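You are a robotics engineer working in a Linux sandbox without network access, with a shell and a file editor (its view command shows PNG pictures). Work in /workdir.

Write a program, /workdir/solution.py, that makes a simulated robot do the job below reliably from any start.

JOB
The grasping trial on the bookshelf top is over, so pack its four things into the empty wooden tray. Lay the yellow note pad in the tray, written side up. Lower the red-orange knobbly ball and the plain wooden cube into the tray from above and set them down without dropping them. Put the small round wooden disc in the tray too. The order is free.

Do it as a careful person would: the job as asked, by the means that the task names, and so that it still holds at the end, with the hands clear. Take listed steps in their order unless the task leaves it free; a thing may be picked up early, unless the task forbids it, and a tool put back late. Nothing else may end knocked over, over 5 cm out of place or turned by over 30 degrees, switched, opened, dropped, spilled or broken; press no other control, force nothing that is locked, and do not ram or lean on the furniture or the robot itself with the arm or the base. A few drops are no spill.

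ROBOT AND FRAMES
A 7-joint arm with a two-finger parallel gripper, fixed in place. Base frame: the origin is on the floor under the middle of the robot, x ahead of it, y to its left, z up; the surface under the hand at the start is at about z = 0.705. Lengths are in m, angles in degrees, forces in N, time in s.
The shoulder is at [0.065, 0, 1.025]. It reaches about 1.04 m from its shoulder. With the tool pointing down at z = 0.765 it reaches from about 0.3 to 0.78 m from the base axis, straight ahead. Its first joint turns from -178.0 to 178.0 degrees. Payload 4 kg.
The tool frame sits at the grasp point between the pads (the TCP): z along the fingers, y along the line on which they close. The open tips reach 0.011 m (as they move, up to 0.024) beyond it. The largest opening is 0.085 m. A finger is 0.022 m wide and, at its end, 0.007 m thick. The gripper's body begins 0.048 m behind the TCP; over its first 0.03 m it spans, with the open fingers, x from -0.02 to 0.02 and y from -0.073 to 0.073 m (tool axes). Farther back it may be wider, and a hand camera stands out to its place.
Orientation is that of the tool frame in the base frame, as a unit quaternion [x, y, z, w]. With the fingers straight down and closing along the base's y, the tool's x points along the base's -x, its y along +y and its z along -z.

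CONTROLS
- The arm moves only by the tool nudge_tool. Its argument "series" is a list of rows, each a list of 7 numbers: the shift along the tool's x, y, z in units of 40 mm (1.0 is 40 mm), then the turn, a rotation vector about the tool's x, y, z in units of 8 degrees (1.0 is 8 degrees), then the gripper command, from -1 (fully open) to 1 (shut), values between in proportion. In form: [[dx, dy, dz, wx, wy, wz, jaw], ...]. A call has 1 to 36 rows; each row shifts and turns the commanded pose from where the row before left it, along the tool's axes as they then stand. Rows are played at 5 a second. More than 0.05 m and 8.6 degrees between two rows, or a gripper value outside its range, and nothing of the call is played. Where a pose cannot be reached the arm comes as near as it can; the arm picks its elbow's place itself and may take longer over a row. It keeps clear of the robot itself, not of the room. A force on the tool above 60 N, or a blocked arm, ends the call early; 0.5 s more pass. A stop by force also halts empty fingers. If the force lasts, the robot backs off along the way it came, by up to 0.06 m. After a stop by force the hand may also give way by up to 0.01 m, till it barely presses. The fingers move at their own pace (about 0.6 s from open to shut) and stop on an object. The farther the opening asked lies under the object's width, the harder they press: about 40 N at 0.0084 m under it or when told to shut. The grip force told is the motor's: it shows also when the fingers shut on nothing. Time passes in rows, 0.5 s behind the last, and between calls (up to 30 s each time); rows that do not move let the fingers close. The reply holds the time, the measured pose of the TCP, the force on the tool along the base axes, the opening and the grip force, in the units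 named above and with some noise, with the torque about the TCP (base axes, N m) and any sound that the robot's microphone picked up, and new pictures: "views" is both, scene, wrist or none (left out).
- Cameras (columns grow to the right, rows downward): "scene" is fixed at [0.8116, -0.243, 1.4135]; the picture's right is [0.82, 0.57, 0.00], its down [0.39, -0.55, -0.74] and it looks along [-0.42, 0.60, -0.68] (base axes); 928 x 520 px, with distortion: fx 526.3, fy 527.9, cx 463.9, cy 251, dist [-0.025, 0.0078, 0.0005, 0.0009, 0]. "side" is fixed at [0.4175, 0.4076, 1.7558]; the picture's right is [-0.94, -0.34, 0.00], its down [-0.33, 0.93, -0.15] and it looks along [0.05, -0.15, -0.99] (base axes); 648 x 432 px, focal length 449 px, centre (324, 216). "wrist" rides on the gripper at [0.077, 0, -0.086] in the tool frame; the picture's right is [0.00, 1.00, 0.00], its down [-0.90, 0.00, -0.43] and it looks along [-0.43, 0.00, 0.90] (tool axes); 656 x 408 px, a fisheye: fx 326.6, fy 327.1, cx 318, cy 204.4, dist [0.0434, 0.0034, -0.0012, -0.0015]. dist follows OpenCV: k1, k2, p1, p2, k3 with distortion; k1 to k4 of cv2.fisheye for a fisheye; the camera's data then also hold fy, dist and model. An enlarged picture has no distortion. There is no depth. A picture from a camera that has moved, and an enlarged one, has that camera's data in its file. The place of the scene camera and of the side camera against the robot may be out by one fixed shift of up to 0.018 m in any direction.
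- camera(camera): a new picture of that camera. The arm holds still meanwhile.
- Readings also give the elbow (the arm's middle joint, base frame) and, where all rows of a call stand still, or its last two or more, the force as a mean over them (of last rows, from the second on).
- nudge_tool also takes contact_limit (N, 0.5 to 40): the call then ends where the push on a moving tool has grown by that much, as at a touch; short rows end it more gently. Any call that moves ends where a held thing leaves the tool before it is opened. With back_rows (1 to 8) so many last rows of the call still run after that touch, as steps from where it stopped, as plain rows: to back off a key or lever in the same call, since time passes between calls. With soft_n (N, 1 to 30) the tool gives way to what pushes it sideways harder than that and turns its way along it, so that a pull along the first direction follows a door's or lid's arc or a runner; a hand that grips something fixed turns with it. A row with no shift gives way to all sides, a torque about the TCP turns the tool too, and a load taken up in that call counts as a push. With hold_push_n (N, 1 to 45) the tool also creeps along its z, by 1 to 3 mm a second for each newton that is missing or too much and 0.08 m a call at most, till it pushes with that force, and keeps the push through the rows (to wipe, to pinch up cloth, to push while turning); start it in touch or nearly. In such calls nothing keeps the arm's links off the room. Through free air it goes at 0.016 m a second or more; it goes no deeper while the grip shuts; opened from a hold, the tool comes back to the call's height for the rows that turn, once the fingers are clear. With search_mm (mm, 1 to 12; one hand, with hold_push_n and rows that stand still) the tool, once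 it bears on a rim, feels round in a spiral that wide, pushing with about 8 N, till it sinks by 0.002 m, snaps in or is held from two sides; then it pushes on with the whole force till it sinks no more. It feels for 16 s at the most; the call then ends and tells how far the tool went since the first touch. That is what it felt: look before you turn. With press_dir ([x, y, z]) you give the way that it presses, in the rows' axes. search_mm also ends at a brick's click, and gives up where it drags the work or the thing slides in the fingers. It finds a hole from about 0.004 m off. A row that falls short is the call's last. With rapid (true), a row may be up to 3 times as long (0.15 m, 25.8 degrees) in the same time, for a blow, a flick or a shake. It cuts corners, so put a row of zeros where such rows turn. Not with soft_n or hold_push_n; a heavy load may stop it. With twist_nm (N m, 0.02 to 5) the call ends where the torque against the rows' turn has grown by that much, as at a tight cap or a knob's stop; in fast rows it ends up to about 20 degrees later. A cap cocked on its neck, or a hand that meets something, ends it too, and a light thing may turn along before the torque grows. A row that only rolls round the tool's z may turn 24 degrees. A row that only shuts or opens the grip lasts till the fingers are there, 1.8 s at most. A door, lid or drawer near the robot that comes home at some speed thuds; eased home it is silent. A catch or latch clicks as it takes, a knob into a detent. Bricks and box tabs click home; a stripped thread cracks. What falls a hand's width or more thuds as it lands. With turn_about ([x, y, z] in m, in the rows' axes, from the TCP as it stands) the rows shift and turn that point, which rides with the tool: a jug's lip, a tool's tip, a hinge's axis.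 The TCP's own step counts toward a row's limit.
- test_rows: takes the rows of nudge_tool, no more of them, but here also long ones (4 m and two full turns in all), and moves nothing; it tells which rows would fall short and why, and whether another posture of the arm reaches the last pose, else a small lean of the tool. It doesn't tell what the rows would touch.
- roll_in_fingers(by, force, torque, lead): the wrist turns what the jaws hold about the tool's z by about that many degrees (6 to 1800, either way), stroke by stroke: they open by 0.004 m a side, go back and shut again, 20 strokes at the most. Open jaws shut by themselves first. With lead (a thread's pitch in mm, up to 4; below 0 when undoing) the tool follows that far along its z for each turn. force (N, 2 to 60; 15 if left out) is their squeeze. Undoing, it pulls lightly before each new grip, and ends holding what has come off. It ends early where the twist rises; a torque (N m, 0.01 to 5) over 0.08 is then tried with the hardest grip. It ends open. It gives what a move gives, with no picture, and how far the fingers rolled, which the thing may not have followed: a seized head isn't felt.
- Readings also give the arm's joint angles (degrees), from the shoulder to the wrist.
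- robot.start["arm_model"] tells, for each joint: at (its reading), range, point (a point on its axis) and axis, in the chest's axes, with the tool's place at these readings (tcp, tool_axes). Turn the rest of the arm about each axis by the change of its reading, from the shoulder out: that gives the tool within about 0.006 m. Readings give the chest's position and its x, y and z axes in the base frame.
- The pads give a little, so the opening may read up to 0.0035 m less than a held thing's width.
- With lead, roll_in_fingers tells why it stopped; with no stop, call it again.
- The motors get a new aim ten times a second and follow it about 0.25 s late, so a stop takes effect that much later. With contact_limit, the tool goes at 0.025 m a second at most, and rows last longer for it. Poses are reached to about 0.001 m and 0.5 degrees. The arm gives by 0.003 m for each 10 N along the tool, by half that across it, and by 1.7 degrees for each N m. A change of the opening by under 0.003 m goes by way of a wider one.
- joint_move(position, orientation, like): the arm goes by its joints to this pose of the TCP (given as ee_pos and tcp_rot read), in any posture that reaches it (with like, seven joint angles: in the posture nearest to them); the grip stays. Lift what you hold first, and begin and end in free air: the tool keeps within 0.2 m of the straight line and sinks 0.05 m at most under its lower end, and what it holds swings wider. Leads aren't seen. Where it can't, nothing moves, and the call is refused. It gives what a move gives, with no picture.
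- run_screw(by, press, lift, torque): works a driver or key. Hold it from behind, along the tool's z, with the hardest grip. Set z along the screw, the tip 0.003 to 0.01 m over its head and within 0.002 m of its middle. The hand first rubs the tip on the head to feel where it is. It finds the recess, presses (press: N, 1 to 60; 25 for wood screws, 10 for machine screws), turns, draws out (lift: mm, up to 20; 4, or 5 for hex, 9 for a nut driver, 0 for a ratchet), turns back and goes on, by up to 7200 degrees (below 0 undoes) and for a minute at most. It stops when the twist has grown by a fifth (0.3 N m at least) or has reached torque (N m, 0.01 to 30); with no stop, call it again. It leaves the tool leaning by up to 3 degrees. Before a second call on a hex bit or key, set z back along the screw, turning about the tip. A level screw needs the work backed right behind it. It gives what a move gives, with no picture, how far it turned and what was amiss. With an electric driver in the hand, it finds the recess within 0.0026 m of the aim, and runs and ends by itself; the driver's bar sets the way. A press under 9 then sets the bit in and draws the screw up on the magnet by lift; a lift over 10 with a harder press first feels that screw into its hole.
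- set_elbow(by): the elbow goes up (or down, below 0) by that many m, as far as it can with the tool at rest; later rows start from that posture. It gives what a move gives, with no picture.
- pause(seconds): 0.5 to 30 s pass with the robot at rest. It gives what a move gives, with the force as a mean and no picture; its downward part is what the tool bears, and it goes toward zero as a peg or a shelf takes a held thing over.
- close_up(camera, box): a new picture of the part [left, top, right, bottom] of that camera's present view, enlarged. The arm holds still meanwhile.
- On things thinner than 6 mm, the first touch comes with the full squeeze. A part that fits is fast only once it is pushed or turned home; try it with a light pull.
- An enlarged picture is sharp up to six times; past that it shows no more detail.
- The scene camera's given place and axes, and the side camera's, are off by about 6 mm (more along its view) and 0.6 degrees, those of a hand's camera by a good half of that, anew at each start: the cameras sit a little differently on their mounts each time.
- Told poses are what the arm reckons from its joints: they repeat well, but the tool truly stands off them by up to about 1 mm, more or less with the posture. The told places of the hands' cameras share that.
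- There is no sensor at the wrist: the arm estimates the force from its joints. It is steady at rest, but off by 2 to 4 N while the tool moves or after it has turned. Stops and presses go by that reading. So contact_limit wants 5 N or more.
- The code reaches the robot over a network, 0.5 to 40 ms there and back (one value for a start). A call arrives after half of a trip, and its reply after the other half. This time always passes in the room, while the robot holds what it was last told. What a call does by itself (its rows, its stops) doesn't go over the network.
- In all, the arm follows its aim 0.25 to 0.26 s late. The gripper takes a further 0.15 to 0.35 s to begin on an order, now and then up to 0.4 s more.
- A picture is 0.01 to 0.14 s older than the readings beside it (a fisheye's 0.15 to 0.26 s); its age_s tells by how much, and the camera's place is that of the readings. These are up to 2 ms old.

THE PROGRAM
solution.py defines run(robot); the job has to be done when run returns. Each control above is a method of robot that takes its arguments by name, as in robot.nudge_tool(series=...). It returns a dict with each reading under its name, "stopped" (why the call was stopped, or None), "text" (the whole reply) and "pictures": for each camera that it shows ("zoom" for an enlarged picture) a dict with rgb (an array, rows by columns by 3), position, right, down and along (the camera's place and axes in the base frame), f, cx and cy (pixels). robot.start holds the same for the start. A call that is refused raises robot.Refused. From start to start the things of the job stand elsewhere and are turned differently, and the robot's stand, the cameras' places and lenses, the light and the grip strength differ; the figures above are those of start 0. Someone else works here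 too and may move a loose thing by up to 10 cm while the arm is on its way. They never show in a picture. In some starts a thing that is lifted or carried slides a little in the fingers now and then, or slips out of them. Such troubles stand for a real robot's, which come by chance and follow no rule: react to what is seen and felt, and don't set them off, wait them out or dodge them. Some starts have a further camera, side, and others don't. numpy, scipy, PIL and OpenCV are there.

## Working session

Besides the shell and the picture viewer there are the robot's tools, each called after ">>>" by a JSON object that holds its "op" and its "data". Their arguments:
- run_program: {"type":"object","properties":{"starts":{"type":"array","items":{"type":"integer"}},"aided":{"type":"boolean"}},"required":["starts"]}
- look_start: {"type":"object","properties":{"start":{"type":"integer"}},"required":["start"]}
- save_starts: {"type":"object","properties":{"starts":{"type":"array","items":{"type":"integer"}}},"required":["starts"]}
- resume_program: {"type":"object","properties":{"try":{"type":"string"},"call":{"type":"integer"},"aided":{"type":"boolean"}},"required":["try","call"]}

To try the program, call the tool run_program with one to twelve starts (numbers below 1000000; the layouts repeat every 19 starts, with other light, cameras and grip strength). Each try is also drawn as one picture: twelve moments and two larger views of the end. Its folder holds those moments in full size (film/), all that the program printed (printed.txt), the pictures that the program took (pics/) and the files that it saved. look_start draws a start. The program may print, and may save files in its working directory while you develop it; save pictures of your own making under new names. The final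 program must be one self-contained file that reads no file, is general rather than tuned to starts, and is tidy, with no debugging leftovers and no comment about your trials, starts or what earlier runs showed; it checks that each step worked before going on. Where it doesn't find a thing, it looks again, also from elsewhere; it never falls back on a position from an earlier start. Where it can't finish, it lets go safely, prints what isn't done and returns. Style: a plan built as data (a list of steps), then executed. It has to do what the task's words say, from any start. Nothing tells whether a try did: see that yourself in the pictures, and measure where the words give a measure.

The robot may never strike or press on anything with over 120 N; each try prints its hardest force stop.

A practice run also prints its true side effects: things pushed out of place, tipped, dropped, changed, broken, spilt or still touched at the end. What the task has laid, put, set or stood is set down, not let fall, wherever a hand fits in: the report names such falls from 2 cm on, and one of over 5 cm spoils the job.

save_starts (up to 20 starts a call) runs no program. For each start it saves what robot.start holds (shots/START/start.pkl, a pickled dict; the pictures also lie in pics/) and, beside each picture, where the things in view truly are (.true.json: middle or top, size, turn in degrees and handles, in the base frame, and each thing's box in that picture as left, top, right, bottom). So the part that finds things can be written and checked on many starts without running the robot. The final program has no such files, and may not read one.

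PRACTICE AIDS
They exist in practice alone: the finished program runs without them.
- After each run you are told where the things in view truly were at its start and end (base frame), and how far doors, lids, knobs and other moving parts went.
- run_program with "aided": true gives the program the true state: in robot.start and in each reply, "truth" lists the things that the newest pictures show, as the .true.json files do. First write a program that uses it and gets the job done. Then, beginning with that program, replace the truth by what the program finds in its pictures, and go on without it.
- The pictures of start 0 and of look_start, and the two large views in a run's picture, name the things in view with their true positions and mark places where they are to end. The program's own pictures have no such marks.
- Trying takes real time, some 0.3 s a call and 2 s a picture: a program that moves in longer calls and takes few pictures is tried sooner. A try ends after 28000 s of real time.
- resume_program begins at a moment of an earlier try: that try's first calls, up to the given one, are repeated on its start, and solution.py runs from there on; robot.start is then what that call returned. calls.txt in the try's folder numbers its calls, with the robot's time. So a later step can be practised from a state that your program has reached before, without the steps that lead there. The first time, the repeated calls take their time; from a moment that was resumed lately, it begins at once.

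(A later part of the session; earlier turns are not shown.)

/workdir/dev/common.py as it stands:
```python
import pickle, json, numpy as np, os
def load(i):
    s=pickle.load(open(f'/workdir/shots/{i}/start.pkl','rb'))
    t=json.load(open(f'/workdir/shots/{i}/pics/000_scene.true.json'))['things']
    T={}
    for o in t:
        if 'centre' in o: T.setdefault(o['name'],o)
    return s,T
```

>>> {"op": "save_starts", "data": {"starts": [500040,500041,500042,500043,500044,500045,500046,500047,500048,500049,500050,500051,500052,500053,500054,500055,500056,500057,500058,500059]}}

```text
shots/500040: start.pkl, pics/000_scene.true.json, pics/000_wrist.true.json, pics/000_side.true.json
shots/500041: start.pkl, pics/000_scene.true.json, pics/000_wrist.true.json, pics/000_side.true.json
shots/500042: start.pkl, pics/000_scene.true.json, pics/000_wrist.true.json, pics/000_side.true.json
shots/500043: start.pkl, pics/000_scene.true.json, pics/000_wrist.true.json, pics/000_side.true.json
shots/500044: start.pkl, pics/000_scene.true.json, pics/000_wrist.true.json, pics/000_side.true.json
shots/500045: start.pkl, pics/000_scene.true.json, pics/000_wrist.true.json, pics/000_side.true.json
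shots/500046: start.pkl, pics/000_scene.true.json, pics/000_wrist.true.json, pics/000_side.true.json
shots/500047: start.pkl, pics/000_scene.true.json, pics/000_wrist.true.json, pics/000_side.true.json
shots/500048: start.pkl, pics/000_scene.true.json, pics/000_wrist.true.json, pics/000_side.true.json
shots/500049: start.pkl, pics/000_scene.true.json, pics/000_wrist.true.json, pics/000_side.true.json
shots/500050: start.pkl, pics/000_scene.true.json, pics/000_wrist.true.json, pics/000_side.true.json
shots/500051: start.pkl, pics/000_scene.true.json, pics/000_wrist.true.json, pics/000_side.true.json
shots/500052: start.pkl, pics/000_scene.true.json, pics/000_wrist.true.json, pics/000_side.true.json
shots/500053: start.pkl, pics/000_scene.true.json, pics/000_wrist.true.json, pics/000_side.true.json
shots/500054: start.pkl, pics/000_scene.true.json, pics/000_wrist.true.json, pics/000_side.true.json
shots/500055: start.pkl, pics/000_scene.true.json, pics/000_wrist.true.json, pics/000_side.true.json
shots/500056: start.pkl, pics/000_scene.true.json, pics/000_wrist.true.json, pics/000_side.true.json
shots/500057: start.pkl, pics/000_scene.true.json, pics/000_wrist.true.json, pics/000_side.true.json
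shots/500058: start.pkl, pics/000_scene.true.json, pics/000_wrist.true.json, pics/000_side.true.json
shots/500059: start.pkl, pics/000_scene.true.json, pics/000_wrist.true.json, pics/000_side.true.json
```

>>> {"op": "save_starts", "data": {"starts": [60,61,62,63,64,65,66,67,68,69,70,71,72,73,74,75,76,77,78,79]}}

```text
shots/60: start.pkl, pics/000_scene.true.json, pics/000_wrist.true.json, pics/000_side.true.json
shots/61: start.pkl, pics/000_scene.true.json, pics/000_wrist.true.json, pics/000_side.true.json
shots/62: start.pkl, pics/000_scene.true.json, pics/000_wrist.true.json, pics/000_side.true.json
shots/63: start.pkl, pics/000_scene.true.json, pics/000_wrist.true.json, pics/000_side.true.json
shots/64: start.pkl, pics/000_scene.true.json, pics/000_wrist.true.json, pics/000_side.true.json
shots/65: start.pkl, pics/000_scene.true.json, pics/000_wrist.true.json, pics/000_side.true.json
shots/66: start.pkl, pics/000_scene.true.json, pics/000_wrist.true.json, pics/000_side.true.json
shots/67: start.pkl, pics/000_scene.true.json, pics/000_wrist.true.json, pics/000_side.true.json
shots/68: start.pkl, pics/000_scene.true.json, pics/000_wrist.true.json, pics/000_side.true.json
shots/69: start.pkl, pics/000_scene.true.json, pics/000_wrist.true.json, pics/000_side.true.json
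shots/70: start.pkl, pics/000_scene.true.json, pics/000_wrist.true.json, pics/000_side.true.json
shots/71: start.pkl, pics/000_scene.true.json, pics/000_wrist.true.json, pics/000_side.true.json
shots/72: start.pkl, pics/000_scene.true.json, pics/000_wrist.true.json, pics/000_side.true.json
shots/73: start.pkl, pics/000_scene.true.json, pics/000_wrist.true.json, pics/000_side.true.json
shots/74: start.pkl, pics/000_scene.true.json, pics/000_wrist.true.json, pics/000_side.true.json
shots/75: start.pkl, pics/000_scene.true.json, pics/000_wrist.true.json, pics/000_side.true.json
shots/76: start.pkl, pics/000_scene.true.json, pics/000_wrist.true.json, pics/000_side.true.json
shots/77: start.pkl, pics/000_scene.true.json, pics/000_wrist.true.json, pics/000_side.true.json
shots/78: start.pkl, pics/000_scene.true.json, pics/000_wrist.true.json, pics/000_side.true.json
shots/79: start.pkl, pics/000_scene.true.json, pics/000_wrist.true.json, pics/000_side.true.json
```

```bash
cd /workdir; cat > dev/logwrap.py <<'E'


# ---- development wrapper (not part of the final program) ----
_run = run
def run(robot):
    import pickle, time as _t
    log = []
    class W:
        Refused = robot.Refused
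        start = robot.start
        def __getattr__(self, name):
            f = getattr(robot, name)
            def g(**kw):
                r = f(**kw)
                log.append((name, kw, r))
                return r
            return g
    log.append(('start', {}, robot.start))
    try:
        _run(W())
    finally:
        import cv2, copy
        out = []
        for n, kw, r in log:
            r = dict(r)
            r['pictures'] = {c: {**p, 'rgb': cv2.imencode('.png', p['rgb'])[1]} for c, p in (r.get('pictures') or {}).items()}
            out.append((n, kw, r))
        pickle.dump(out, open('log.pkl', 'wb'))
        print('cpu', round(_t.process_time(), 1))
E
cat > dev/aided.py <<'E'
import numpy as np
from scipy.spatial.transform import Rotation as Rot
TZ=0.705
SH=np.array([0.06,0,1.025])
def ori(yaw,lean=0): return Rot.from_euler('ZY',[yaw,-lean],degrees=True).as_matrix()@np.diag([1.,-1,-1])
def az(p): return np.degrees(np.arctan2(p[1]-SH[1],p[0]-SH[0]))
def wrap(a): return (a+180)%360-180
def tip(w): return 0.011+0.05715*(np.sqrt(1-(w/0.1143-0.098)**2)-0.764)
class Arm:
    def __init__(s,robot): s.robot=robot; s.take(robot.start); s.w=0.085
    def take(s,r):
        s.r=r; s.p=np.array(r['ee_pos']); s.R=Rot.from_quat(r['tcp_rot']).as_matrix()
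        yaw=np.degrees(np.arctan2(s.R[1,0],s.R[0,0])); ref=az(s.p)+r['joint angles'][6]
        s.yaw=ref+wrap(yaw-ref); s.lean=np.degrees(np.arcsin(s.R[2,0]))
        if r.get('truth'):
            s.T={**getattr(s,'T',{}),**{o['name']:o for o in r['truth'] if 'centre' in o}}
        return r
    def go(s,p,yaw=None,lean=None,w=None,speed=0.2,views='none',hold=0,**kw):
        yaw=s.yaw if yaw is None else yaw; lean=s.lean if lean is None else lean
        if w is not None: s.w=w
        p=np.array(p,float)
        n=int(max(1,np.ceil(np.linalg.norm(p-s.p)/speed*5),np.ceil(np.hypot(yaw-s.yaw,lean-s.lean)/7.8)))
        rows=[]; pa,Ra=s.p,s.R
        for i in range(1,n+1):
            t=i/n; pb=s.p+t*(p-s.p); Rb=ori(s.yaw+t*(yaw-s.yaw),s.lean+t*(lean-s.lean))
            rows.append([float(x) for x in [*(Ra.T@(pb-pa)/0.04),*(Rot.from_matrix(Ra.T@Rb).as_rotvec(degrees=True)/8),1-2*s.w/0.085]]); pa,Ra=pb,Rb
        rows+=[[0,0,0,0,0,0,rows[-1][6]]]*(hold or (2 if views!='none' else 0))
        for i in range(0,len(rows),36):
            r=s.take(s.robot.nudge_tool(series=rows[i:i+36],views=views if i+36>=len(rows) else 'none',**kw))
            if r['stopped']: print('  t',r['t'],'stopped',r['stopped'][:150],s.p,r['opening'],r['contact_force']); break
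        extra={k:v for k,v in r.items() if k not in s.robot.start and 'joints allow' not in k}
        if extra: print('  extra',extra)
        return r
    def view(s,c,dist,yaw,lean):
        R=ori(yaw,lean); d=R@np.array([-0.26,0,0.966])
        p=np.array(c)-d*dist-R@np.array([0.077,0,-0.086])
        return s.go(p,yaw,lean,views='wrist')
def run(robot):
    a=Arm(robot)
    names=['note pad','wooden disc','knobbly ball','wooden cube']
    mid=np.mean([a.T[n]['centre'] for n in names+['block tray']],0); mid[2]=TZ
    A=az(mid); u=np.array([np.cos(np.radians(A)),np.sin(np.radians(A)),0])
    home=SH+0.45*u; home[2]=0.98
    a.take(robot.joint_move(position=home.tolist(),orientation=Rot.from_matrix(ori(A+90)).as_quat().tolist(),like=[A,22,0,92,0,66,90]))
    print('home',a.r['t'],a.r['joint angles'],a.r['stopped'])
    a.view(mid,0.33,A+90,10); a.view(mid,0.36,A,20); a.view(mid,0.27,A-90,0)
    def viewtray():
        c=np.array(a.T['block tray']['centre']); a.view(c,0.28,az(c),28)
    viewtray()
    t=a.T['block tray']; Rt=Rot.from_euler('z',t['yaw'],degrees=True).as_matrix()
    slots=sorted([np.array([i*0.056,j*0.042,0]) for i in(-1,1) for j in (-1,1)],key=lambda q:np.linalg.norm((t['centre']+Rt@q-SH)[:2]))
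    for n,slot,w,h,lean in zip(names,slots,[0.076,0.039,0.061,0.05],[0.016,0.027,0.031,0.032],[0,0,15,15]):
      for attempt in range(3):
        print(n,a.r['t'])
        c=np.array(a.T[n]['centre']); a.view(c,0.26,az(c),15)
        for k in range(3):
            o=a.T[n]; c=np.array(o['centre'])
            yaws=o['yaw']+np.arange(4)*90. if n in('note pad','wooden cube') else np.arange(0,360,10.)
            yaws=az(c)+wrap(yaws-az(c))
            def cost(y):
                R=ori(y,lean); f=[c+s*R[:,1]*(w/2+0.025) for s in(-1,1)]
                cl=min(np.linalg.norm((q-a.T[m]['centre'])[:2]) for q in f for m in names+['barrel plug'] if m!=n and m in a.T)
                t=a.T['block tray']; Rt=Rot.from_euler('z',t['yaw'],degrees=True).as_matrix()
                ct=min(np.max(np.abs(Rt.T@(q-t['centre']))[:2]-[0.13,0.1]) for q in f)
                return abs(y-az(c))*0.0001+max(0,0.07-cl)+max(0,0.03-abs(ct))+(abs(y-az(c))>140)
            y=min(yaws,key=cost)
            base=TZ if c[2]-{'note pad':0.0055,'wooden disc':0.011,'knobbly ball':0.031,'wooden cube':0.025}[n]<TZ+0.003 else TZ+0.005
            g=np.array([c[0],c[1],base+h])
            a.go(g+[0,0,0.075],y,lean,min(0.085,w+0.024),views='wrist')
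            if np.linalg.norm(a.T[n]['centre']-c)<0.002: break
            print('MOVED',n,c,a.T[n]['centre'],a.r['t'])
        a.go(g+[0,0,0.05]); r=a.go(g,y,lean,speed=0.025,contact_limit=8,views='wrist')
        if r['stopped'] or np.linalg.norm(a.T[n]['centre']-c)>0.003:
            print('MOVED late',n,c,a.T[n]['centre']); a.go(a.p+[0,0,0.1]); continue
        r=a.go(a.p,w=0,hold=4); print(' grip',r['opening'],r['gripper_force'],r['contact_force'])
        r=a.go(g+[0,0,0.08],speed=0.1,views='wrist')
        def rel(): return np.round(a.R.T@(a.T[n]['centre']-a.p),4),a.T[n].get('tilt'),a.r['opening'],a.r['t']
        print(' lifted',*rel())
        t=a.T['block tray']; Rt=Rot.from_euler('z',t['yaw'],degrees=True).as_matrix()
        q=t['centre']+Rt@slot
        y2=az(q)+((t['yaw']-az(q)+45)%90-45)
        if n=='note pad': y2=az(q)+((t['yaw']+90-az(q)+90)%180-90)
        elif abs(np.cos(np.radians(y2-t['yaw'])))>0.7: q=t['centre']+Rt@(slot*[1.1,0.8,0])
        q[2]=TZ+0.005+h
        if not r['stopped']: r=a.go([q[0],q[1],a.p[2]],y2,lean,speed=0.12,views='wrist'); print(' carried',*rel())
        if not r['stopped']: r=a.go(q+[0,0,0.03],speed=0.08,views='wrist')
        if r['stopped'] or r['opening']<w-0.01:
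            print('LOST',r['text'][-300:]); a.go([a.p[0],a.p[1],0.86],w=0.085,views='both',hold=10); print(a.T[n]); continue
        r=a.go(q-[0,0,0.008],speed=0.015,contact_limit=6,views='wrist'); print(' down',np.round(a.p-q,4),*rel())
        a.go(a.p,w=min(0.085,w+0.012),hold=3)
        a.go(a.p+[0,0,0.09],speed=0.1); a.w=0.085
        viewtray(); print(' placed',a.T[n]['centre'],a.T[n].get('tilt'),np.round(q,3),a.r['joint angles'])
        break
E
cat dev/aided.py dev/logwrap.py > solution.py
```

```text
(no output)
```

>>> {"op": "run_program", "data": {"starts": [0,1,5], "aided": true}}

```text
start 0: the program ran to its end; ended at 152 s after 68 calls; force stops 0; side effects: none; picture: runs/006_start0/film.png
truly, at the start (base frame, m): note pad middle [0.63, 0.093, 0.71], turned -91.0 degrees; block tray top [0.489, 0.6, 0.71], turned 49.0 degrees; knobbly ball middle [0.313, 0.495, 0.736]; wooden cube middle [0.383, 0.431, 0.73], turned 90.0 degrees; wooden disc middle [0.592, 0.272, 0.716], turned -93.0 degrees; block tray middle [0.489, 0.6, 0.722], turned 49.0 degrees; square peg middle [0.054, 0.563, 0.742], turned -55.0 degrees; square peg middle [-0.024, 0.598, 0.742], turned -25.0 degrees
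truly, at the end (base frame, m): note pad middle [0.483, 0.531, 0.716], turned 49.0 degrees; block tray top [0.489, 0.6, 0.71], turned 49.0 degrees; knobbly ball middle [0.568, 0.623, 0.742]; wooden cube middle [0.504, 0.668, 0.736], turned 49.0 degrees; wooden disc middle [0.424, 0.576, 0.722], turned -74.0 degrees; block tray middle [0.489, 0.6, 0.722], turned 49.0 degrees; power adapter middle [0.731, 0.331, 0.716], turned -19.0 degrees; axis sketch middle [0.551, 0.194, 0.705], its own corners [[0.465, 0.207, 0.705], [0.566, 0.108, 0.705], [0.638, 0.182, 0.705], [0.536, 0.28, 0.705]], 100% lying open; book middle [0.342, 0.452, 0.505], turned -44.0 degrees; square peg middle [0.054, 0.563, 0.742], turned -55.0 degrees; book middle [0.344, 0.454, 0.484], turned -45.0 degrees; book middle [0.539, 0.257, 0.568], turned -50.0 degrees; book middle [0.519, 0.263, 0.548], turned -45.0 degrees; marker cap middle [0.708, 0.602, 1.217], turned 45.0 degrees; board marker middle [0.704, 0.64, 1.217], turned -135.0 degrees; power adapter cord middle [0.762, 0.548, 0.584]
truly, parts that move: supply power button slides from 0 (shut) to 2 (open) mm: -0 at the start, -0 to -0 on the way, -0 at the end; joystick turns from -20 (shut) to 20 (open) degrees: -0 at the start, -0 to -0 on the way, -0 at the end; controller power button slides from 0 (shut) to 2 (open) mm: -0 at the start, -0 to -0 on the way, -0 at the end; controller auto button slides from 0 (shut) to 2 (open) mm: -0 at the start, -0 to -0 on the way, -0 at the end; controller zero button slides from 0 (shut) to 2 (open) mm: -0 at the start, -0 to -0 on the way, -0 at the end
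2, 0.746], [0.555, 0.61, 0.741], [0.6, 0.617, 0.746]], 'top_z': 0.774}
knobbly ball 107.0
  extra {'mean force': [0.79, -1.03, -0.47]}
  extra {'out of reach, approached as far as the arm can': 'row 3 (row 3: joint 4 at its end (1 is at the shoulder); short by 0.012 m and 0.0 degrees)'}
  extra {'out of reach, approached as far as the arm can': 'row 9 (row 9: joint 4 at its end (1 is at the shoulder); short by 0.005 m and 1.0 degrees)'}
  extra {'mean force': [0.67, 1.5, 3.26]}
 grip 0.0454 37.4 [0.2, 1.5, 3.2]
  extra {'out of reach, approached as far as the arm can': 'row 4 (row 4: joint 4 at its end (1 is at the shoulder); short by 0.009 m and 0.0 degrees)'}
 lifted [-0.002   0.0003  0.014 ] None 0.0451 119.9
  extra {'mean force': [0.4, 0.93, -0.78]}
 carried [-0.0017  0.0008  0.0139] None 0.0451 121.3
  extra {'mean force': [-0.56, 1.36, 0.89]}
LOST .14, -0.1]
opening: 0.0451
gripper_force: 36.9
joint angles: [62.0, 79.7, 60.3, 26.4, -61.7, 72.1, 10.5]
elbow: [0.263, 0.3621, 1.0941]
joints allow a turn about the tool's z of: [180.0, -170.0]
chest position: [0.0001, -0.0001, 1.0247]
chest axes: [[1.0, 0.0, 0.0], [0.0, 1.0, 0.0], [0.0, 0.0, 1.0]]
  extra {'mean force': [1.52, -0.95, 1.11]}
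{'name': 'knobbly ball', 'centre': [0.559, 0.631, 0.742], 'corners': [[0.575, 0.658, 0.746], [0.531, 0.647, 0.745], [0.539, 0.605, 0.741], [0.585, 0.612, 0.746]], 'top_z': 0.774}
wooden cube 126.0
  extra {'mean force': [0.78, -0.27, 0.93]}
  extra {'mean force': [0.44, 0.61, 0.32]}
  extra {'mean force': [-2.0, 0.89, 0.61]}
  extra {'mean force': [-2.01, 0.19, 0.14]}
 grip 0.0499 39.8 [-2.2, 0.0, 0.0]
  extra {'mean force': [-0.3, -1.58, -0.57]}
 lifted [-0.002   0.0004  0.0073] 0 0.0499 138.7
  extra {'mean force': [-0.46, 0.86, -1.16]}
 carried [-0.0014  0.0008  0.007 ] 0 0.0499 142.2
  extra {'mean force': [0.48, 1.25, -0.55]}
  t 146.9 stopped stopped in row 13: the force on the tool changed by as much as was asked; the commanded pose now lies on the row's line, as far along as the tool got [0.5036 0.6681 0.7437] 0.0499 [-0.6, -1.3, 0.7]
  extra {'stopped in row 13': "the force on the tool changed by as much as was asked; the commanded pose now lies on the row's line, as far along as the tool got"}
 down [-0.0005 -0.0004  0.0017] [-0.0018  0.0004  0.0075] 1 0.0499 146.9
  extra {'mean force': [-0.61, -0.97, -0.29]}
  extra {'mean force': [-0.37, -0.86, -1.13]}
 placed [0.504, 0.668, 0.736] 0 [0.504 0.669 0.742] [84.9, 46.9, 53.2, 93.0, -66.2, 40.8, 50.5]
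cpu 1.7

start 1: the program ran to its end; ended at 148 s after 68 calls; force stops 0; side effects: none; picture: runs/006_start1/film.png
truly, at the start (base frame, m): note pad middle [0.556, 0.011, 0.71], turned 84.0 degrees; block tray top [0.403, 0.561, 0.71], turned -157.0 degrees; knobbly ball middle [0.242, 0.425, 0.736]; wooden cube middle [0.431, 0.252, 0.73], turned -168.0 degrees; wooden disc middle [0.539, 0.362, 0.716], turned -125.0 degrees; block tray middle [0.403, 0.561, 0.722], turned -157.0 degrees; axis sketch middle [0.481, 0.124, 0.705], its own corners [[0.394, 0.137, 0.705], [0.496, 0.038, 0.705], [0.567, 0.111, 0.705], [0.466, 0.21, 0.705]], 100% lying open; joystick middle [0.73, -0.11, 0.793], turned to -0.0 degrees (shut -20.0, open 20.0); barrel plug middle [0.643, 0.066, 0.71], turned -94.0 degrees; adapter lead middle [0.647, 0.137, 0.71]; controller power button middle [0.757, -0.039, 0.751], slid to -0.0 (shut 0.0, open 0.002); controller auto button middle [0.773, -0.05, 0.751], slid to -0.0 (shut 0.0, open 0.002); joystick controller middle [0.753, -0.078, 0.734], turned -36.0 degrees; controller zero button middle [0.789, -0.062, 0.751], slid to -0.0 (shut 0.0, open 0.002)
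truly, at the end (base frame, m): note pad middle [0.369, 0.501, 0.716], turned -157.0 degrees; block tray top [0.403, 0.561, 0.71], turned -157.0 degrees; knobbly ball middle [0.475, 0.538, 0.742]; wooden cube middle [0.446, 0.616, 0.736], turned -157.0 degrees; wooden disc middle [0.333, 0.568, 0.722], turned -141.0 degrees; block tray middle [0.403, 0.561, 0.722], turned -157.0 degrees; square peg middle [0.124, 0.541, 0.742], turned -55.0 degrees; square peg middle [0.046, 0.576, 0.742], turned -25.0 degrees; power adapter middle [0.661, 0.26, 0.716], turned -19.0 degrees; board marker middle [0.502, 0.683, 1.217], turned 45.0 degrees; axis sketch middle [0.481, 0.124, 0.705], its own corners [[0.394, 0.137, 0.705], [0.496, 0.038, 0.705], [0.567, 0.111, 0.705], [0.466, 0.21, 0.705]], 100% lying open; marker cap middle [0.637, 0.531, 1.217], turned 45.0 degrees; board marker middle [0.633, 0.569, 1.217], turned -135.0 degrees; power adapter cord middle [0.691, 0.478, 0.584]
truly, parts that move: joystick turns from -20 (shut) to 20 (open) degrees: -0 at the start, -0 to -0 on the way, -0 at the end; controller power button slides from 0 (shut) to 2 (open) mm: -0 at the start, -0 to -0 on the way, -0 at the end; controller auto button slides from 0 (shut) to 2 (open) mm: -0 at the start, -0 to -0 on the way, -0 at the end; controller zero button slides from 0 (shut) to 2 (open) mm: -0 at the start, -0 to -0 on the way, -0 at the end; supply power button slides from 0 (shut) to 2 (open) mm: -0 at the start, -0 to -0 on the way, -0 at the end
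: [0.213, 0.3309, 1.2347]
joints allow a turn about the tool's z of: [170.0, -240.0]
chest position: [0.0002, 0.0001, 1.0248]
chest axes: [[1.0, 0.0, 0.0], [0.0, 1.0, 0.0], [0.0, 0.0, 1.0]]
  extra {'mean force': [-0.77, -0.74, 0.33]}
{'name': 'knobbly ball', 'centre': [0.44, 0.591, 0.742], 'corners': [[0.471, 0.597, 0.737], [0.433, 0.622, 0.742], [0.409, 0.582, 0.742], [0.439, 0.559, 0.746]], 'top_z': 0.774}
knobbly ball 104.7
  extra {'mean force': [-0.98, -0.54, 0.51]}
  extra {'mean force': [-0.08, -0.25, -0.07]}
  extra {'mean force': [0.19, 0.05, -0.19]}
  extra {'mean force': [-1.0, -0.14, 2.24]}
 grip 0.0468 37.4 [-0.6, -0.2, 2.4]
  extra {'mean force': [0.17, -0.27, -1.27]}
 lifted [-0.0002  0.0003  0.0023] None 0.0468 115.9
  extra {'mean force': [-0.41, 0.5, -0.89]}
 carried [0.0002 0.0007 0.0026] None 0.0468 117.8
  extra {'mean force': [-0.21, -0.2, -0.87]}
LOST , 0.07, 0.03]
opening: 0.0468
gripper_force: 36.9
joint angles: [66.1, 59.5, 20.6, 65.4, -13.5, 44.4, -25.7]
elbow: [0.212, 0.33, 1.236]
joints allow a turn about the tool's z of: [170.0, -240.0]
chest position: [0.0002, 0.0001, 1.0248]
chest axes: [[1.0, 0.0, 0.0], [0.0, 1.0, 0.0], [0.0, 0.0, 1.0]]
  extra {'mean force': [-0.33, 0.71, -0.26]}
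{'name': 'knobbly ball', 'centre': [0.473, 0.557, 0.742], 'corners': [[0.48, 0.588, 0.745], [0.442, 0.568, 0.739], [0.465, 0.526, 0.739], [0.5, 0.541, 0.741]], 'top_z': 0.774}
wooden cube 122.4
  extra {'mean force': [0.12, -0.22, -0.9]}
  extra {'mean force': [-0.56, 0.39, 0.1]}
  extra {'mean force': [0.6, -1.57, 0.13]}
  extra {'mean force': [0.22, -0.66, 0.49]}
 grip 0.05 40.6 [-0.1, -0.7, 0.8]
  extra {'mean force': [-0.42, -0.64, -0.7]}
 lifted [-0.0022  0.0001  0.0071] 0 0.05 133.8
  extra {'mean force': [0.6, -1.0, -0.3]}
 carried [-0.0021  0.0008  0.0076] 1 0.05 138.0
  extra {'mean force': [0.48, -0.64, -0.91]}
  t 142.6 stopped stopped in row 13: the force on the tool changed by as much as was asked; the commanded pose now lies on the row's line, as far along as the tool got [0.4465 0.6166 0.744 ] 0.05 [-0.8, -0.2, 0.4]
  extra {'stopped in row 13': "the force on the tool changed by as much as was asked; the commanded pose now lies on the row's line, as far along as the tool got"}
 down [-0.0001  0.0006  0.002 ] [-0.0018  0.0007  0.0078] 0 0.05 142.6
  extra {'mean force': [0.4, 1.22, 0.15]}
  extra {'mean force': [-0.84, 1.26, 0.26]}
 placed [0.446, 0.616, 0.736] 0 [0.447 0.616 0.742] [60.7, 29.9, 3.8, 107.7, -9.9, 14.8, 9.8]
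cpu 1.8

start 5: the program ran to its end; ended at 146 s after 71 calls; force stops 0; side effects: none; picture: runs/006_start5/film.png
truly, at the start (base frame, m): note pad middle [0.549, 0.099, 0.71], turned -43.0 degrees; block tray top [0.425, 0.6, 0.71], turned 145.0 degrees; knobbly ball middle [0.242, 0.495, 0.736]; wooden cube middle [0.174, 0.464, 0.73], turned -100.0 degrees; wooden disc middle [0.387, 0.309, 0.716], turned 16.0 degrees; block tray middle [0.425, 0.6, 0.722], turned 145.0 degrees; square peg middle [0.04, 0.695, 0.742], turned -55.0 degrees; square peg middle [-0.038, 0.73, 0.742], turned -25.0 degrees
truly, at the end (base frame, m): note pad middle [0.445, 0.533, 0.716], turned -35.0 degrees; block tray top [0.426, 0.6, 0.71], turned 145.0 degrees; knobbly ball middle [0.495, 0.603, 0.743]; wooden cube middle [0.404, 0.666, 0.736], turned -125.0 degrees; wooden disc middle [0.355, 0.599, 0.722], turned 30.0 degrees; block tray middle [0.426, 0.6, 0.722], turned 145.0 degrees; power adapter middle [0.661, 0.331, 0.716], turned -19.0 degrees; axis sketch middle [0.481, 0.195, 0.705], its own corners [[0.394, 0.207, 0.705], [0.496, 0.109, 0.705], [0.567, 0.182, 0.705], [0.466, 0.281, 0.705]], 100% lying open; square peg middle [0.04, 0.695, 0.742], turned -55.0 degrees; book middle [0.468, 0.258, 0.568], turned -50.0 degrees; marker cap middle [0.637, 0.602, 1.217], turned 45.0 degrees; board marker middle [0.633, 0.64, 1.217], turned -135.0 degrees; power adapter cord middle [0.691, 0.549, 0.584]; adapter lead middle [0.647, 0.208, 0.71]
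truly, parts that move: joystick turns from -20 (shut) to 20 (open) degrees: -0 at the start, -0 to -0 on the way, -0 at the end; controller power button slides from 0 (shut) to 2 (open) mm: -0 at the start, -0 to -0 on the way, -0 at the end; supply power button slides from 0 (shut) to 2 (open) mm: -0 at the start, -0 to -0 on the way, -0 at the end; controller auto button slides from 0 (shut) to 2 (open) mm: -0 at the start, -0 to -0 on the way, -0 at the end; controller zero button slides from 0 (shut) to 2 (open) mm: -0 at the start, -0 to -0 on the way, -0 at the end
 1.0246]
chest axes: [[1.0, 0.0, 0.0], [0.0, 1.0, 0.0], [0.0, 0.0, 1.0]]
  extra {'mean force': [0.3, 1.19, -0.12]}
{'name': 'knobbly ball', 'centre': [0.446, 0.62, 0.743], 'corners': [[0.467, 0.643, 0.74], [0.422, 0.642, 0.746], [0.422, 0.598, 0.742], [0.472, 0.602, 0.739]], 'top_z': 0.775}
knobbly ball 100.6
  extra {'mean force': [0.12, 0.83, 0.15]}
  extra {'mean force': [0.13, 0.39, 0.68]}
  extra {'mean force': [0.39, -0.62, 1.09]}
  extra {'mean force': [-0.35, -1.12, 2.38]}
 grip 0.0512 21.8 [0.1, -1.0, 3.0]
  extra {'mean force': [0.39, -0.43, -1.14]}
 lifted [-0.0012 -0.0008  0.0013] None 0.0512 111.5
  extra {'mean force': [0.04, -0.41, 0.3]}
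 carried [-0.0008 -0.0001  0.0017] None 0.0512 113.0
  extra {'mean force': [-0.28, -0.67, 0.46]}
  t 117.8 stopped stopped in row 14: the force on the tool changed by as much as was asked; the commanded pose now lies on the row's line, as far along as the tool got [0.4967 0.6043 0.743 ] 0.0512 [0.9, -1.6, 1.8]
  extra {'stopped in row 14': "the force on the tool changed by as much as was asked; the commanded pose now lies on the row's line, as far along as the tool got"}
 down [0.0007 0.002  0.002 ] [-0.0009 -0.0004  0.0008] None 0.0512 117.8
  extra {'mean force': [0.69, -0.09, -1.01]}
  extra {'mean force': [1.86, -0.42, -0.64]}
 placed [0.495, 0.603, 0.743] None [0.496 0.602 0.741] [73.6, 35.6, 22.6, 99.2, -35.6, 22.5, 30.5]
wooden cube 122.5
  extra {'mean force': [0.72, -0.14, -1.95]}
  extra {'mean force': [0.45, 0.11, -1.32]}
  extra {'mean force': [0.27, -2.1, -0.03]}
  extra {'mean force': [0.76, -1.02, 0.04]}
 grip 0.05 23.7 [1.0, -1.0, -0.4]
  extra {'mean force': [-0.03, -1.83, -1.52]}
 lifted [-0.0024 -0.0004  0.0071] 0 0.05 133.7
  extra {'mean force': [0.01, -1.98, -1.09]}
 carried [-0.002  -0.0006  0.0076] 0 0.05 137.2
  extra {'mean force': [0.2, -1.49, 0.02]}
  t 141.6 stopped stopped in row 12: the force on the tool changed by as much as was asked; the commanded pose now lies on the row's line, as far along as the tool got [0.4043 0.6665 0.7436] 0.05 [0.2, -0.9, 0.6]
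  extra {'stopped in row 12': "the force on the tool changed by as much as was asked; the commanded pose now lies on the row's line, as far along as the tool got"}
 down [ 0.0001 -0.      0.0016] [-0.0025  0.      0.0072] 0 0.05 141.6
  extra {'mean force': [0.45, -0.53, -0.15]}
  extra {'mean force': [0.49, -0.52, 0.07]}
 placed [0.404, 0.666, 0.736] 0 [0.404 0.667 0.742] [73.1, 35.5, 22.0, 99.3, -34.9, 22.4, 30.5]
cpu 1.8
```

```bash
cd /workdir; grep -v "extra\|chest\|joints allow\|elbow" runs/006_start0/printed.txt | cut -c1-170 | head -24
cat >> dev/common.py <<'E'
import cv2, glob
def loadrun(d):
    L=pickle.load(open(d+'/log.pkl','rb'))
    for n,kw,r in L:
        for p in r['pictures'].values(): p['rgb']=cv2.imdecode(p['rgb'],1)
    return L
def sheet(ims,name,cols=4,w=480):
    ims=[cv2.resize(i,(w,int(w*408/656)),interpolation=cv2.INTER_AREA) for i in ims]
    while len(ims)%cols: ims.append(ims[0]*0)
    cv2.imwrite(name,np.vstack([np.hstack(ims[k:k+cols]) for k in range(0,len(ims),cols)])[:,:,::-1],[cv2.IMWRITE_JPEG_QUALITY,90])
def truth(r): return {o['name']:o for o in r.get('truth') or [] if 'centre' in o}
E
cd dev; python3 -c "
from common import *
L=loadrun('../runs/006_start5')
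sheet([r['pictures']['wrist']['rgb'] for n,k,r in L if 'wrist' in r['pictures']][1:31],'v1.jpg',6,300)
print([ (n,len(r.get('truth') or []),len(r['pictures'])) for n,k,r in L[:14]])
"
python3 - <<'E'
s=open('/workdir/dev/logwrap.py').read()
s=s.replace("    log = []\n","    log = []\n    import builtins, functools\n    globals()['dbg'] = functools.partial(builtins.print, file=open('dbg.txt', 'w'), flush=True)\n")
open('/workdir/dev/logwrap.py','w').write(s)
s=open('/workdir/dev/aided.py').read()
s=s.replace("print(","dbg(").replace("r['opening']<w-0.01","r['opening']<w-0.025").replace("and 'joints allow' not in k}","and 'joints allow' not in k and 'mean f' not in k and 'stopped in' not in k}").replace("az(c),28)","az(c),22)")
open('/workdir/dev/aided.py','w').write(s)
E
cd ..; cat dev/aided.py dev/logwrap.py > solution.py
```

```text
home 2.7 [42.9, 22.4, 1.9, 90.9, -0.9, 66.5, 91.1] None
note pad 14.9
 grip 0.0762 39.5 [-0.9, 1.4, 3.2]
 lifted [0.0011 0.     0.0109] 1 0.0762 27.4
 carried [ 0.0007 -0.0002  0.0115] 1 0.0762 32.4
  t 37.1 stopped stopped in row 13: the force on the tool changed by as much as was asked; the commanded pose now lies on the row's line, as far along as the tool got [0.
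 down [0.     0.0001 0.002 ] [ 0.0012 -0.0001  0.011 ] 0 0.0762 37.1
 placed [0.483, 0.531, 0.716] 0 [0.484 0.53  0.726] [60.6, 38.0, 9.9, 92.1, -15.9, 22.6, 13.5]
wooden disc 43.3
 grip 0.0387 39.4 [0.4, -0.7, -0.1]
 lifted [-0.0004  0.0002  0.0154] 0 0.0387 55.3
 carried [0.0004 0.0006 0.0155] 0 0.0387 59.2
  t 64.0 stopped stopped in row 13: the force on the tool changed by as much as was asked; the commanded pose now lies on the row's line, as far along as the tool got [0.
 down [0.0007 0.0004 0.0002] [0.0001 0.0001 0.0152] 0 0.0387 64.0
 placed [0.424, 0.576, 0.722] 0 [0.423 0.576 0.737] [66.1, 38.7, 19.4, 92.2, -31.5, 24.9, 26.7]
knobbly ball 68.7
 grip 0.0467 37.1 [0.8, 0.3, 4.1]
 lifted [-0.0002  0.0003  0.0044] None 0.0467 81.0
 carried [-0.0001  0.0005  0.0044] None 0.0467 84.3
LOST  0.22, 0.1]
opening: 0.0467
gripper_force: 36.6
joint angles: [56.6, 75.5, 25.0, 27.0, -26.1, 64.7, 4.3]
{'name': 'knobbly ball', 'centre': [0.544, 0.603, 0.742], 'corners': [[0.569, 0.623, 0.736], [0.527, 0.63, 0.742], [0.521, 0.581, 0.741], [0.565, 0.579, 0.736]], 'top_z':
[('start', 8, 3), ('joint_move', 10, 0), ('nudge_tool', 12, 1), ('nudge_tool', 10, 1), ('nudge_tool', 11, 1), ('nudge_tool', 14, 1), ('nudge_tool', 16, 1), ('nudge_tool', 16, 1), ('nudge_tool', 16, 0), ('nudge_tool', 15, 1), ('nudge_tool', 15, 0), ('nudge_tool', 16, 1), ('nudge_tool', 15, 1), ('nudge_tool', 15, 1)]
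```

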